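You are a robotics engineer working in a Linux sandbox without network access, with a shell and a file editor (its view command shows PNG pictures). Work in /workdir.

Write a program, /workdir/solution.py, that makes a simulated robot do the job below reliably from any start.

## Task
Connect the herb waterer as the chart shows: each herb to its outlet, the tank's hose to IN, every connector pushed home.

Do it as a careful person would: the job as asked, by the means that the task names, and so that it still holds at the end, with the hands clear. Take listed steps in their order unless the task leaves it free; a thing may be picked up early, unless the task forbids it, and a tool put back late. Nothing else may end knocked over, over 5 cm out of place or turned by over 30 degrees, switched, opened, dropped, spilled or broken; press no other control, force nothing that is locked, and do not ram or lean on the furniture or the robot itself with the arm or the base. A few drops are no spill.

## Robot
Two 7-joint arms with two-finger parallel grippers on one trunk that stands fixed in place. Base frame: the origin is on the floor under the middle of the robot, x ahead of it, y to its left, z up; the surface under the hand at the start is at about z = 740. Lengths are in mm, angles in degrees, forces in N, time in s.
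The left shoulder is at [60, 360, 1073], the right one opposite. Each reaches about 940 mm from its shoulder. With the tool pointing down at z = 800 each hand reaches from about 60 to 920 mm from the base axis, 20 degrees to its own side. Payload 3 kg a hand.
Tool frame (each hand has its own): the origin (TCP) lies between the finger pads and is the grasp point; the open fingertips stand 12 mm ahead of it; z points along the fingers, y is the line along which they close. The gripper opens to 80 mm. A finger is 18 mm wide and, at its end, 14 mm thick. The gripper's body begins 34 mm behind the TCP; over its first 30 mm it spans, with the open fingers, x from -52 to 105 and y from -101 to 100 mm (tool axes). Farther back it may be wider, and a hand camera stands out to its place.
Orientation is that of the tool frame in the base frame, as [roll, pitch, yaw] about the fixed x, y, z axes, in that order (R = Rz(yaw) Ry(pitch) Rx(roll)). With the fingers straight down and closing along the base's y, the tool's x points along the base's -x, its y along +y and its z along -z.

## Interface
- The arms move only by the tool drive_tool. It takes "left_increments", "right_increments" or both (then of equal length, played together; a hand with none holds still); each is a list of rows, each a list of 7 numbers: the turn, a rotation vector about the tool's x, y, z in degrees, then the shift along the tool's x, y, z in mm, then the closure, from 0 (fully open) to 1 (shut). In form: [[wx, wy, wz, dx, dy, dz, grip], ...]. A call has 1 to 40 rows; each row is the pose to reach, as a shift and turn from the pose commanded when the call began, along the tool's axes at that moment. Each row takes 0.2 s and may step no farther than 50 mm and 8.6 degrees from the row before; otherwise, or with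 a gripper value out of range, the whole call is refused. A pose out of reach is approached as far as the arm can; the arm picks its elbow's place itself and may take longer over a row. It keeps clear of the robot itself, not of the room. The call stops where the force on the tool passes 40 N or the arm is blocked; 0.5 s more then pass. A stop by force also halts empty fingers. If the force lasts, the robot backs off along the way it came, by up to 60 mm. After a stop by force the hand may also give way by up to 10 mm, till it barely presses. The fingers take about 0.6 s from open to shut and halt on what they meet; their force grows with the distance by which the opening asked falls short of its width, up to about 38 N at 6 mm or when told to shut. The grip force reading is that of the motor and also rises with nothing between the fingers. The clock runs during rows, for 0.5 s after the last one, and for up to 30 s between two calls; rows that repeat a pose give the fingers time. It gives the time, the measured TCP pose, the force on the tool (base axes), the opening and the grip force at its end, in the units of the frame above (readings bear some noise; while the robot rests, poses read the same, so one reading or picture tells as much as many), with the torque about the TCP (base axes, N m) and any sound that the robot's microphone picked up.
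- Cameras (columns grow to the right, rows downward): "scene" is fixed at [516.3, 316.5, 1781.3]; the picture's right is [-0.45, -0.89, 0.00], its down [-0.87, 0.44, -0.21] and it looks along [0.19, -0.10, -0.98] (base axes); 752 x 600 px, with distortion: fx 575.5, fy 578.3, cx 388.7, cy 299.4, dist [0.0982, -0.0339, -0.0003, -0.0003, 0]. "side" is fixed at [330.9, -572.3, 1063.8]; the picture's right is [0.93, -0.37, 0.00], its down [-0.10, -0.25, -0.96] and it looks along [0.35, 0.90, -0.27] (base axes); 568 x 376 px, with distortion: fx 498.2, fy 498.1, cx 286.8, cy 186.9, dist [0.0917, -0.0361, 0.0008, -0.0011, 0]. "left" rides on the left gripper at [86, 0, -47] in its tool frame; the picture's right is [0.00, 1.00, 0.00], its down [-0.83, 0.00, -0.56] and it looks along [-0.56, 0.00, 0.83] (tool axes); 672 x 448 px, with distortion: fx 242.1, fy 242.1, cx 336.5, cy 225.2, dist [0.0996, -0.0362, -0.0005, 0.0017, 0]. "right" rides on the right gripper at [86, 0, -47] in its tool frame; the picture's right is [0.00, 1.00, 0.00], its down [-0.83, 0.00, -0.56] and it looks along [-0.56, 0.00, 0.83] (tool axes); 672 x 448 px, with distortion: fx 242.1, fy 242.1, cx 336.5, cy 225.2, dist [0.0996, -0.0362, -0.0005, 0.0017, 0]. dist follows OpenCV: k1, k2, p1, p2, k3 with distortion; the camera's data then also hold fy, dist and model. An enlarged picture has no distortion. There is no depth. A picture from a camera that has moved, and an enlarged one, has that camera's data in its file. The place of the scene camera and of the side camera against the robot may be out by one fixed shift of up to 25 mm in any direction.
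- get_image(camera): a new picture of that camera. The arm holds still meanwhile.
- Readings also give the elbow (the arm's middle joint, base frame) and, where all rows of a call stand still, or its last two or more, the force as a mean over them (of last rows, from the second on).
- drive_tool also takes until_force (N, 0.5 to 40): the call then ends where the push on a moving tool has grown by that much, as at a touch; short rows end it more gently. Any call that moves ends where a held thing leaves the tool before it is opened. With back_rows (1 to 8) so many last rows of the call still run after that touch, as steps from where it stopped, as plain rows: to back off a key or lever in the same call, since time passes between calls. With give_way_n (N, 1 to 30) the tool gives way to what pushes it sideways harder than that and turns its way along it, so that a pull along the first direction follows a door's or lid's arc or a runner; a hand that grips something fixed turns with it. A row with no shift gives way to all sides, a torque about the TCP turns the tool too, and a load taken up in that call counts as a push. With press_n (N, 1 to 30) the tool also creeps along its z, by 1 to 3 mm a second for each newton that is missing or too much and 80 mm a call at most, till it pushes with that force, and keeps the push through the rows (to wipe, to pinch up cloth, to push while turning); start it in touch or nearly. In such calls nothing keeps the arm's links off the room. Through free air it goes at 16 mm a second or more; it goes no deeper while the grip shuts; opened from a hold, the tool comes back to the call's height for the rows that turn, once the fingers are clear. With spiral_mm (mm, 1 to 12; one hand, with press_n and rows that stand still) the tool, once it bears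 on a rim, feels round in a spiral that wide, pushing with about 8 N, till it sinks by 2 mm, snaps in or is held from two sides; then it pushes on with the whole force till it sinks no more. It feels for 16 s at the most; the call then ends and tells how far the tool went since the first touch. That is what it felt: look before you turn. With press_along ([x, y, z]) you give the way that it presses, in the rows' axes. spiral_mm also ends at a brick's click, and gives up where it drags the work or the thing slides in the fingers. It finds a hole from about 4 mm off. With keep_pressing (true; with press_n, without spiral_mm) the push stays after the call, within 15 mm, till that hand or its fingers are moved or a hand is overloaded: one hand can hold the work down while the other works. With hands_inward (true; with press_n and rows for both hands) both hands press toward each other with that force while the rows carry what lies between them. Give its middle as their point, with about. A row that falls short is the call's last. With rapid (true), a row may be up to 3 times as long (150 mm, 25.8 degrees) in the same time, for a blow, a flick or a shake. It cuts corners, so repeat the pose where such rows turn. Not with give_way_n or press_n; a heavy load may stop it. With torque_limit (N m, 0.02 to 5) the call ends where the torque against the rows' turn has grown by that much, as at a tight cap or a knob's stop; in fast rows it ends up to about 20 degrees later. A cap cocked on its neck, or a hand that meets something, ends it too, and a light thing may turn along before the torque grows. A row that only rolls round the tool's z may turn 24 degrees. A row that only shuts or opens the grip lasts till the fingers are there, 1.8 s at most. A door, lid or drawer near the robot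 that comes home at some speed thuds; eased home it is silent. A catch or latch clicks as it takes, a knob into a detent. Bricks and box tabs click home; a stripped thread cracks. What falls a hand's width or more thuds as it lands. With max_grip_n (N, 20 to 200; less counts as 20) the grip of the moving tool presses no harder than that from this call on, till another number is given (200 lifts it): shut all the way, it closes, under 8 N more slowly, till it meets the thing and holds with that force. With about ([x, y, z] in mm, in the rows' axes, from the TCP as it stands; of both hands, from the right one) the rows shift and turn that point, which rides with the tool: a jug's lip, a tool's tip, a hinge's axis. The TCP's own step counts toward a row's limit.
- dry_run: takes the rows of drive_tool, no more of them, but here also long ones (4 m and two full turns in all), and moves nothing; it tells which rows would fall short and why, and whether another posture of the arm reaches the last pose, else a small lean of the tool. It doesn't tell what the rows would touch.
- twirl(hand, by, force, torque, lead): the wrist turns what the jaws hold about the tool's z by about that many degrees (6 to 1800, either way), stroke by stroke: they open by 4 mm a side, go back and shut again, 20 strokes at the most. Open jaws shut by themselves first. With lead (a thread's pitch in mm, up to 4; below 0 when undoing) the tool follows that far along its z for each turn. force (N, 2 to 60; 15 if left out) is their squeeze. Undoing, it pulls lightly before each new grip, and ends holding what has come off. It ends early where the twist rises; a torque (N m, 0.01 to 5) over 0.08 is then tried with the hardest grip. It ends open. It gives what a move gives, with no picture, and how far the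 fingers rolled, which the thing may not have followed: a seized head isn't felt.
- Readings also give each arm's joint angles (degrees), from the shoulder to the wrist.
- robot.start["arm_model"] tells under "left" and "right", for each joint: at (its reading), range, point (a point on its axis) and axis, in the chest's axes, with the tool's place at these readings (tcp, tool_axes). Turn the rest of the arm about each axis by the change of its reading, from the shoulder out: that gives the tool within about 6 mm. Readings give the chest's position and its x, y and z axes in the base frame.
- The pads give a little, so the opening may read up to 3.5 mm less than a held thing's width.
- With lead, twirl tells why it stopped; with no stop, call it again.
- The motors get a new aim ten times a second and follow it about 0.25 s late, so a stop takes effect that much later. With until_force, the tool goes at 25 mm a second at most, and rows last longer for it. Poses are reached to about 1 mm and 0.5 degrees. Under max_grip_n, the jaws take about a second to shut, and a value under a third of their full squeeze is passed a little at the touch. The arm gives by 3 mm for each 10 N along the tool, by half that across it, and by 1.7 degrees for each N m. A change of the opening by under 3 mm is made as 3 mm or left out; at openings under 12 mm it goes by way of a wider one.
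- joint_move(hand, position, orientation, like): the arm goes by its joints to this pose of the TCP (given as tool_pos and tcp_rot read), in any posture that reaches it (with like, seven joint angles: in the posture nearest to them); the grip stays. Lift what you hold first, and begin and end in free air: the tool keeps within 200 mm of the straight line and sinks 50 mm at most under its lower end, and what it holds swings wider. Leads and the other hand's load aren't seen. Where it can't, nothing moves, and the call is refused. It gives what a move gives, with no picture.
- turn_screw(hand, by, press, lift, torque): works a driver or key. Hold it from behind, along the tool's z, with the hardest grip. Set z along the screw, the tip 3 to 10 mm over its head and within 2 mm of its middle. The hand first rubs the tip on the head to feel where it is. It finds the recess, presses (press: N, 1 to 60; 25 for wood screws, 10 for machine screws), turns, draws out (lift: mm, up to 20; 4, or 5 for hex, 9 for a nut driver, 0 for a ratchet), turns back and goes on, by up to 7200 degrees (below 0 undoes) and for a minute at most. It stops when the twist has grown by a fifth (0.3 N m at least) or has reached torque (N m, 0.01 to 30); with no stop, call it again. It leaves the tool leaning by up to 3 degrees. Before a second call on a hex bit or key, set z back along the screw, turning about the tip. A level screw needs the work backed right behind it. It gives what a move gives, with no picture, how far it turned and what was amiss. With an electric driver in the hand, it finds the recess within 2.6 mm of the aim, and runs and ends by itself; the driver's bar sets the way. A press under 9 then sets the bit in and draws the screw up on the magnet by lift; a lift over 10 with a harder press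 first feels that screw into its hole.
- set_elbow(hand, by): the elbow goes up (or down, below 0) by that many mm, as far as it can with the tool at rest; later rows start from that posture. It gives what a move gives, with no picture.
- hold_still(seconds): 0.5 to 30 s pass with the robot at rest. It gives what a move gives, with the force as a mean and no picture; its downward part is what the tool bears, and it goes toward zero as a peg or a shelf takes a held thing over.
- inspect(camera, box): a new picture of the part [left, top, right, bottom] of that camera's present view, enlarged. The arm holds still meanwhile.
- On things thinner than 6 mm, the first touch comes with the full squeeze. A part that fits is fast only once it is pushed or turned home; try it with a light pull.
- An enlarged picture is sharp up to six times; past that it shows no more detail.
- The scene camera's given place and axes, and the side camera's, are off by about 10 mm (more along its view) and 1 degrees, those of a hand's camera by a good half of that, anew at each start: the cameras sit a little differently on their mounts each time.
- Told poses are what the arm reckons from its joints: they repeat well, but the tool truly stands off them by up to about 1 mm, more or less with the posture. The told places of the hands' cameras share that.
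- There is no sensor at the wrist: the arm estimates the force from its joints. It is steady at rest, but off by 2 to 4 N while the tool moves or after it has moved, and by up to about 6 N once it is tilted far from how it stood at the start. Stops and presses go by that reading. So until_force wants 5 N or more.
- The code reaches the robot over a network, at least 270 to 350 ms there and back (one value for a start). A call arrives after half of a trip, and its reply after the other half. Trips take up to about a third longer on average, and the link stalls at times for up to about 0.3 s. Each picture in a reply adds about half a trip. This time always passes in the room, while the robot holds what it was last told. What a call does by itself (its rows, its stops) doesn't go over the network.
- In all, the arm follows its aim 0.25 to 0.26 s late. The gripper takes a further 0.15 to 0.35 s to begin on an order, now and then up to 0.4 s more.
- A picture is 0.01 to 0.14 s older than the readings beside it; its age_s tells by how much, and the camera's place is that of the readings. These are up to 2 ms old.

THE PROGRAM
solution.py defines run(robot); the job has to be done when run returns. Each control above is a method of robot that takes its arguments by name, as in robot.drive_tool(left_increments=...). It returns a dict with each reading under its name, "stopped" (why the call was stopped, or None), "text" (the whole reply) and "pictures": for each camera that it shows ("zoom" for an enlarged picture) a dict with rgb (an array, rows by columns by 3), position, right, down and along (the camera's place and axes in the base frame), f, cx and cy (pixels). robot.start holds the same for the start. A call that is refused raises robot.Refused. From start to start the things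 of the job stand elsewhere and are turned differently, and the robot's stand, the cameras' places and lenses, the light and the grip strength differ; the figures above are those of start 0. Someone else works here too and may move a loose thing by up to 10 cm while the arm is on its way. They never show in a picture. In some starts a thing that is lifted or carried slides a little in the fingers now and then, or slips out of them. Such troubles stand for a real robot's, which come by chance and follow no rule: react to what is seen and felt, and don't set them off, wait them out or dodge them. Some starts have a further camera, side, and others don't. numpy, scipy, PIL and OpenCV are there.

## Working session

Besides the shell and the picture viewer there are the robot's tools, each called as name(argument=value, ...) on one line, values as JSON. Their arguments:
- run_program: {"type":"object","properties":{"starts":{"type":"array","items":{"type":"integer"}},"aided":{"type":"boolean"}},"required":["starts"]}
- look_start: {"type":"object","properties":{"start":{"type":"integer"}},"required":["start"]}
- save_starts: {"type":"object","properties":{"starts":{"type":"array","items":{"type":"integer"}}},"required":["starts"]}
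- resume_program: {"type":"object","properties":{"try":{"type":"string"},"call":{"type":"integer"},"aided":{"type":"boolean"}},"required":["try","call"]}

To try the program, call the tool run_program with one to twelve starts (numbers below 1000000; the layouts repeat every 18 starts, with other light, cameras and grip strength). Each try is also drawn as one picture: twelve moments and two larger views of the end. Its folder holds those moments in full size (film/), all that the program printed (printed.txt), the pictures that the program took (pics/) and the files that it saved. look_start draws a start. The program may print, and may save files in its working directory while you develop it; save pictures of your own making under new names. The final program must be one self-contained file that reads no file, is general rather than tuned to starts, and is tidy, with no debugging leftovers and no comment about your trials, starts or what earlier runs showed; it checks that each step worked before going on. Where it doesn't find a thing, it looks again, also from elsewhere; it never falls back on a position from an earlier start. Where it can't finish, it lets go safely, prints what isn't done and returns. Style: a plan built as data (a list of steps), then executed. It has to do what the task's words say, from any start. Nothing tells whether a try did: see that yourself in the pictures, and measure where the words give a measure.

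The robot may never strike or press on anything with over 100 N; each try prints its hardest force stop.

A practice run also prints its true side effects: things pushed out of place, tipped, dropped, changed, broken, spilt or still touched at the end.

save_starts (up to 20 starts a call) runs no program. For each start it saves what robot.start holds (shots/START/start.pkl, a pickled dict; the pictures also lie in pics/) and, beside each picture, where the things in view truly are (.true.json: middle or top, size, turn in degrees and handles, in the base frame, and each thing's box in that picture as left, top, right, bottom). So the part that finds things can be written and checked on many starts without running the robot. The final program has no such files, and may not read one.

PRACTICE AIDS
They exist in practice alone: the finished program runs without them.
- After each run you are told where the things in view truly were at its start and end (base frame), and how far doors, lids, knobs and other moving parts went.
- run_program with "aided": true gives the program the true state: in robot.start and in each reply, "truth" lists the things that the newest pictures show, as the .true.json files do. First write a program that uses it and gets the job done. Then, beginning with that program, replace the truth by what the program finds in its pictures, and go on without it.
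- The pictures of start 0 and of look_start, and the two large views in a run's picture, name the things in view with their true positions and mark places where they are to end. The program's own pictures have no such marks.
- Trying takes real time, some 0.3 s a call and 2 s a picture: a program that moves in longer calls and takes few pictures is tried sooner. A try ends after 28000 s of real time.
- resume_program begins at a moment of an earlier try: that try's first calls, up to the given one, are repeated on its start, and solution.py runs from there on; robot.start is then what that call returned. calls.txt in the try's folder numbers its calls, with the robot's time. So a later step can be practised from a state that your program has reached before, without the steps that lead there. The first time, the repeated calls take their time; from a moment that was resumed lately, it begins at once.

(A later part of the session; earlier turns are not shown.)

```bash
cd /workdir && cat runs/021_start4/events.txt | sed 's/stopped in row.*tool got/stop/' | cut -c1-200
```

```text
[53 p28 t98] PRINT the tank's hose to IN: the left hand does not reach [602. 387. 812.]
[67 p33 t134] pushed back [9, 10] stop [13.1  0.   0.5] [0.4 0.3 2.1]
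[80 p38 t168] pushed back [3, 4, 5, 6, 7, 8] stop [13.7  0.6  0.2] [-0.4 -0.1  0.5]
[88 p43 t175] MOVE the tank's hose t 8 [ 23.  -51.3   7.5] 83 [90, 90, 90, 90, 90] 11 276.00
[88 p43 t175] relay None left 20.50 3.00 0.00 False [ 147.1 -262.2   20.5] [ 185.  -260.     7.5] 272.02
[93 p45 t195] close [ 147.5 -267.2    8.7] 272.88 -1.74 0.94
[97 p45 t203] gripped left [ 147.8 -264.1   20.9] [-87.   19.9   0.2] F[ 0.9 -1.4  2.2] o13.9
[108 p50 t217] MOVE the tank's hose t 8 [ 23.3 -51.3   7.5] 80 [90, 90, 90, 71, 71] 11 276.00
[108 p50 t217] rake [  31.8 -130.2   15.8] left
[120 p55 t244] MOVE the tank's hose t 8 [103.9 -47.6   7.6] 91 [90, 90, 90, 90, 90] 11 276.00
[120 p55 t244] rake [ 88.5 -51.6  19.5] left
[132 p60 t273] MOVE the tank's hose t 8 [137.3 -47.4   7.6] 101 [90, 90, 90, 90, 90] 11 276.00
[138 p62 t295] close [139.  -48.3   9.1] 100.09 2.17 0.80
[141 p62 t302] gripped right [138.  -55.5  21.2] [100.2  28.1  -0.4] F[0.3 1.4 1.2] o14.0
[147 p65 t312] held [ 0.   0.7 -0.2] 0.15 -5.66 -0.23 0.82 box [ 2.7 -0.4 -0. ] 0.58
[151 p65 t326] push 30.00 ['heard: snap'] [ 2.6 -0.4 -0.1] -0.46 [-4.4  0.4  2.2] [-0.3  0.1  0.1]
[155 p66 t331] gap 0.78
[158 p66 t338] regrip right [  24.1 -137.2   45.8] [-0.2 30.7  0.1] F[-0.4 -1.   2.5] o14.3
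[159 p66 t340] level right [  23.6 -137.1   46.9] [-0.2 28.1 -0.2] F[-1.3 -1.9  1.5] o14.3 [-0.3 -0.  -0.1]
[160 p66 t345] push 32.00 [] [ 0.3  0.5 -0.4] -0.40 [-4.  -2.4  1.6] [-0.3  0.1 -0.1]
[164 p67 t351] gap -0.11
[170 p72 t354] MOVE pot 3 to outlet 1 2 [226.8 299.2   7.6] 90 [90, 90, 90, 86, 86] 10 277.00
[170 p72 t354] relay None left 15.70 3.00 0.00 False [ 259.7 -289.6   15.8] [ 215.  -200.     7.5] 270.81
[176 p74 t377] close [ 258.6 -295.1    7.9] 270.13 -1.34 0.94
[180 p74 t386] gripped left [ 258.9 -291.5   15.3] [-89.7  20.2  -0.1] F[-0.1 -1.4  3.2] o14.1
[191 p79 t401] MOVE pot 3 to outlet 1 2 [215.1 377.6   7.5] 76 [90, 90, 90, 89, 89] 11 270.00
[196 p81 t423] close [215.6 376.5   8.4] 76.08 0.02 0.93
[200 p81 t430] gripped left [218.6 368.6  15.7] [76.  28.1  0. ] F[ 0.2 -0.2  1.1] o14.1
[206 p84 t440] held [-0.1  0.9 -0.9] -0.05 -3.19 0.02 0.75 box [0.7 0.  0.2] 0.03
[210 p84 t454] push 30.00 ['heard: snap'] [ 8.7 -1.  -0.6] -0.79 [-2.6 -4.  -0.2] [ 0.  -0.1  0.1]
[214 p85 t461] gap -1.91
[220 p90 t468] moved [0, 1, 2] [ 0.1  3.5  6.9 -0.6 -0.   0.6]
[223 p90 t486] PRINT pot 3 to outlet 1 (from the left): the left hand does not reach [606. 387. 812.]
[232 p95 t494] MOVE pot 3 to outlet 1 3 [ 216.7 -226.5    7.6] 311 [63, 84, 90, 63, 68] 10 276.00
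[238 p97 t518] close [ 216.7 -226.8    8.8] 310.04 0.34 0.86
[242 p97 t526] gripped right [ 221.8 -220.4   21.1] [-49.9  28.3  -0.1] F[-1.8 -1.   1.8] o14.0
[248 p100 t536] held [ 0.   0.5 -0.3] -0.55 -2.61 0.44 0.89 box [ 2.6  0.9 -0.6] 0.04
[251 p100 t547] push 30.00 ['heard: snap'] [0.5 0.4 0.3] -0.21 [-1.3 -0.5  0.7] [-0.2  0.1  0.1]
[255 p101 t553] gap 0.45
[261 p106 t556] MOVE pot 4 to outlet 4 9 [ 217.1 -347.3    7.5] 268 [90, 90, 90, 90] 8 273.00
[266 p108 t573] close [ 216.6 -349.7    8. ] 268.34 -1.46 0.92
[269 p108 t580] gripped right [ 216.  -342.3   20.6] [-91.6  27.9  -0.1] F[-2.1 -2.7  3.5] o14.0
[275 p111 t590] held [0.  0.7 0. ] -0.12 -1.56 -0.26 0.89 box [ 0.8 -0.2  0. ] 0.11
[279 p111 t603] push 30.00 ['heard: snap'] [0.3 0.6 0. ] -0.26 [-5.  -0.2  4.6] [-0.1  0.2  0. ]
[283 p112 t609] gap 0.56
[286 p112 t616] regrip right [  26.9 -223.2   46.3] [ 0.1 31.2  0.3] F[-0.1 -1.4  0.8] o14.1
[287 p112 t618] level right [  26.6 -222.9   47.8] [-0.1 28.1 -0.3] F[ 1.9 -0.9  3.2] o14.1 [-0.2  0.  -0. ]
[288 p112 t623] push 32.00 [] [ 1.4 -0.1  0.5] -0.50 [-2.6 -1.2  4.1] [-0.2  0.1 -0.1]
[292 p113 t629] gap -0.22
[298 p118 t632] MOVE pot 4 to outlet 4 6 [183.6 263.2   7.6] 88 [57, 90, 72, 57] 7 272.00
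[304 p120 t656] close [184.4 261.    9. ] 87.81 -0.96 0.91
[308 p120 t664] gripped left [185.2 252.2  16.7] [88.  27.7 -0.1] F[-0.3  0.6  2.2] o14.1
[314 p123 t673] held [ 0.   0.9 -0.7] -0.06 -0.49 0.24 0.85 box [-0.2 -0.8  0.9] 0.17
[318 p123 t686] push 30.00 ['heard: snap'] [0.7 0.  0.2] -0.39 [-4.5  1.4  0.9] [0.  0.2 0. ]
[322 p124 t692] gap 0.11
[328 p129 t695] MOVE pot 2 to outlet 5 1 [153.3 333.4   7.5] 92 [90, 90, 90] 7 272.00
[333 p131 t713] close [153.9 331.9   8.7] 92.14 -0.60 0.92
[337 p131 t721] gripped left [153.8 323.   15.9] [91.7 28.1  0. ] F[ 0.2 -0.1  2.2] o14.1
[343 p134 t730] held [-0.1  0.8 -0.7] -0.02 -2.41 0.10 0.75 box [ 1.1 -1.2  0.5] 0.56
[347 p134 t746] push 30.00 [] [17.   8.5 -1.3] -0.91 [-15.3   4.5  -1. ] [0.1 0.1 0.1]
[352 p135 t754] gap None
[354 p136 t756] gap None
[354 p136 t756] PRINT pot 2 to outlet 5 (from the left): the connector has not stayed in its socket
[362 p141 t763] moved [0, 1, 2] [33.2 14.2 -4.8 12.5 10.5  8.4]
[365 p141 t779] PRINT pot 2 to outlet 5 (from the left): the left hand does not reach [621. 398. 811.]
[374 p146 t788] MOVE pot 2 to outlet 5 1 [ 35.1 209.7   7.5] 55 [83, 83] 5 281.00
[374 p146 t788] rake [ 48.3 176.1  15.8] left
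[387 p151 t817] MOVE pot 2 to outlet 5 1 [163.4 253.5   7.6] 96 [10, 10] 5 281.00
[392 p153 t836] close [164.7 252.2   8.3] 95.81 -0.37 0.92
[395 p153 t842] gripped left [164.5 243.   15.3] [95.7 27.9  0.5] F[-0.3 -0.6  1.6] o14.1
[401 p156 t852] held [ 0.   1.  -0.5] 0.26 -0.97 0.23 0.79 box [ 0.  -1.   0.3] -0.01
[406 p156 t862] push 30.00 [] [-12.2   0.2   2.6] -0.06 [-4.3 -0.7  8.2] [-0.1  0.1 -0.1]
[407 p156 t866] spiral [-1.4  0.7  7.9] clock: 865.8
left_tool_pos: [644.2, 397.5, 794.8]
left_tcp_rot: [179.8, 28.8, -179.7]
left_force: [-0.4, 0.3, 0.9]
left_mean force: [-5.75, -0.01, 4.24]
left_moment: [0.01, 0.06, -0.03]
left_opening: 14.3
left_finger_force: 33.2
left_joint angles: [-5.9, 33.7, -0.1, 133.5, -9.3, -16.1, 4.0]
left_elb
[408 p156 t874] push 28.00 [] [10.1  3.4  3.4] -1.57 [-0.9 -0.2  0.8] [ 0.   0.1 -0. ]
[412 p157 t880] gap 5.48
[415 p157 t887] regrip left [ 30.9 257.4  46.3] [ 0.7 31.2 -0.3] F[-0.2 -0.9  1.6] o0.0
[416 p157 t888] level left [ 30.6 256.1  46.6] [ 0.7 28.1  0.4] F[ 0.5 -0.8  1.7] o0.0 [0.2 0.  0.1]
[417 p157 t897] push 32.00 [] [18.7 -0.9  2.4] -0.60 [-18.6  -1.6  10.8] [-0.1  0.   0. ]
[422 p158 t906] gap None
[424 p159 t908] gap None
[424 p159 t908] PRINT pot 2 to outlet 5 (from the left): the connector has not stayed in its socket
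[432 p164 t914] moved [0, 1, 2] [12.9 12.  11.2  3.9  3.9  3.9]
[432 p164 t914] MOVE pot 2 to outlet 5 7 [ 161.8 -378.     7.5] 274 [32, 32, 90] 6 281.00
[438 p166 t935] close [ 162.  -379.     8.4] 274.55 -0.82 0.93
[442 p166 t943] gripped right [ 162.2 -371.4   20.8] [-85.5  27.9   0. ] F[-2.8 -2.1  3.5] o14.0
[448 p169 t953] held [-0.   0.8 -0.1] 0.36 0.55 0.08 0.78 box [-0.1  0.7 -0.2] -0.12
[452 p169 t966] push 30.00 ['heard: snap'] [0.6 0.5 0.1] -0.55 [-2.8 -3.1  3. ] [-0.1  0.2  0. ]
[456 p170 t972] gap 0.34
[462 p175 t975] MOVE pot 2 to outlet 5 1 [ 84.2 310.5   7.6] 71 [35, 54, 35] 5 281.00
[462 p175 t975] rake [ 85.9 273.9  15.8] left
[475 p180 t1005] MOVE pot 2 to outlet 5 1 [147.8 317.8   7.6] 102 [18, 25, 18] 5 281.00
[480 p182 t1022] close [148.2 315.   10.7] 96.59 9.54 0.79
[484 p182 t1031] gripped left [147.6 307.9  22.4] [96.7 27.7  0.2] F[ 0.1 -0.1  1.9] o13.9
[490 p185 t1040] held [ 0.   1.2 -0.3] 1.02 0.90 5.84 0.81 box [ 0.4 -0.8  0.1] -0.02
[493 p185 t1051] push 30.00 [] [-4.5  0.2 -2.2] -0.80 [-2.8  0.5  1.7] [-0.1  0.   0.1]
[497 p186 t1056] gap 7.11
[500 p186 t1063] regrip left [ 29.6 258.2  46.3] [ 0.1 30.9  0.2] F[ 1.1 -1.8  2.1] o14.3
[501 p186 t1065] level left [ 29.4 258.8  47.6] [-0.1 28.3 -0. ] F[ 1.1 -4.5  2. ] o14.3 [ 0.  -0.1 -0.1]
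[502 p186 t1069] push 32.00 [] [-4.8 -0.2 -0.7] -0.20 [ 1.8 -4.1  0.7] [-0.   0.2 -0.1]
[506 p187 t1075] gap 5.13
[509 p187 t1082] regrip left [ 27.5 258.4  46.6] [ 0.2 28.7 -0.2] F[-0.3 -1.1  1.8] o14.3
[510 p187 t1083] level left [ 27.5 258.5  47. ] [ 0.  28.1  0.1] F[-1.7 -2.1  2.1] o14.3 [0.  0.2 0. ]
[511 p187 t1089] push 35.00 ['heard: snap'] [-0.9 -0.6 -0.1] -0.50 [-2.2 -2.   2.2] [ 0.1  0.3 -0.1]
[515 p188 t1095] gap 0.91
[518 p188 t1102] regrip left [ 23.  258.3  45. ] [-0.4 32.9  0. ] F[ 0.4 -2.5  1.5] o14.3
[519 p188 t1104] level left [ 22.5 258.   47.2] [ 0.2 28.3  0. ] F[ 3.5 -2.9  0.2] o14.3 [ 0.1 -0.  -0.1]
[520 p188 t1110] push 35.00 [] [ 4.5  0.9 -2.1] -1.10 [0.2 0.3 0.8] [-0.  -0.  -0.1]
[524 p189 t1116] gap -0.00
[530 p194 t1119] MOVE pot 5 to outlet 2 10 [ 194.8 -236.4    7.6] 299 [86, 86] 4 281.00
[536 p196 t1138] close [ 194.9 -237.2    7.9] 299.10 -0.90 0.93
[540 p196 t1146] gripped right [ 198.9 -230.6   20.4] [-61.   28.   -0.2] F[-1.1 -2.2  3.2] o14.0
[546 p199 t1155] held [-0.   0.6  0.2] 0.08 -1.86 -0.20 0.87 box [0.3 0.3 0.4] 0.06
[550 p199 t1168] push 30.00 ['heard: snap'] [0.1 0.4 0.4] -0.76 [-4.8  1.7  5.1] [-0.4  0.2 -0.2]
[554 p200 t1174] gap 0.23
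[560 p205 t1178] MOVE pot 5 to outlet 2 4 [126.6 150.8   7.6] 76 [90, 90] 3 281.00
[566 p207 t1198] close [127.5 149.    9.2] 75.56 -1.19 0.93
[570 p207 t1206] gripped left [129.5 140.7  17.6] [75.5 28.  -0.1] F[0.6 1.3 2. ] o14.1
[576 p210 t1215] held [-0.   0.9 -0.5] 0.11 1.13 0.31 0.87 box [-0.1 -0.4  0.4] 0.60
[580 p210 t1228] push 30.00 ['heard: snap'] [ 0.3 -0.1  0.1] -0.57 [-2.9  0.9  2.4] [-0.1  0.1  0.1]
[584 p211 t1234] gap 0.22
[590 p216 t1237] MOVE pot 1 to outlet 3 0 [162.3 358.6   7.5] 80 [90] 2 281.00
[595 p218 t1250] close [162.8 356.7   9. ] 80.51 -1.80 0.92
[599 p218 t1258] gripped left [164.4 348.   16.3] [80.6 27.8  0. ] F[0.7 0.  1.8] o14.1
[605 p221 t1268] held [ 0.   1.  -0.8] 0.01 -0.71 0.20 0.74 box [-0.4  2.4 -0.1] 0.10
[609 p221 t1281] push 30.00 ['heard: snap'] [ 1.6 -0.3 -0. ] -0.81 [-3.7  0.   0.8] [ 0.  -0.  -0.1]
[613 p222 t1287] gap -0.11
[619 p227 t1291] MOVE pot 1 to outlet 3 5 [ 146.9 -122.7    7.6] 275 [90] 1 281.00
[624 p229 t1305] close [ 146.5 -124.7    8.7] 275.68 -2.01 0.92
[627 p229 t1311] gripped left [ 147.7 -115.6   16.5] [-84.  28.  -0.] F[ 0.6 -2.2  3.5] o14.1
[633 p232 t1321] held [-0.   0.9 -0.6] 0.04 0.97 -0.01 0.81 box [ 0.6  0.1 -0.2] -0.05
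[637 p232 t1334] push 30.00 ['heard: snap'] [-0.9  0.   0.5] -0.53 [-0.3  0.   0.4] [-0.1  0.2 -0. ]
[641 p232 t1341] PRINT pot 1 to outlet 3 (from the left): the left hand does not reach [623. 126. 875.]
[647 p233 t1353] gap -0.11
[649 p234 t1356] gap 0.11
[651 p235 t1359] gap 0.22
[653 p236 t1361] gap 0.34
[655 p237 t1364] gap 0.22
[657 p238 t1366] gap -0.00
[659 p239 t1368] gap 0.22
[661 p240 t1370] gap 0.33
[663 p241 t1373] gap 0.23
[665 p242 t1375] gap -0.00
[667 p243 t1378] gap 0.23
[667 p243 t1378] PRINT All connectors are home.
```

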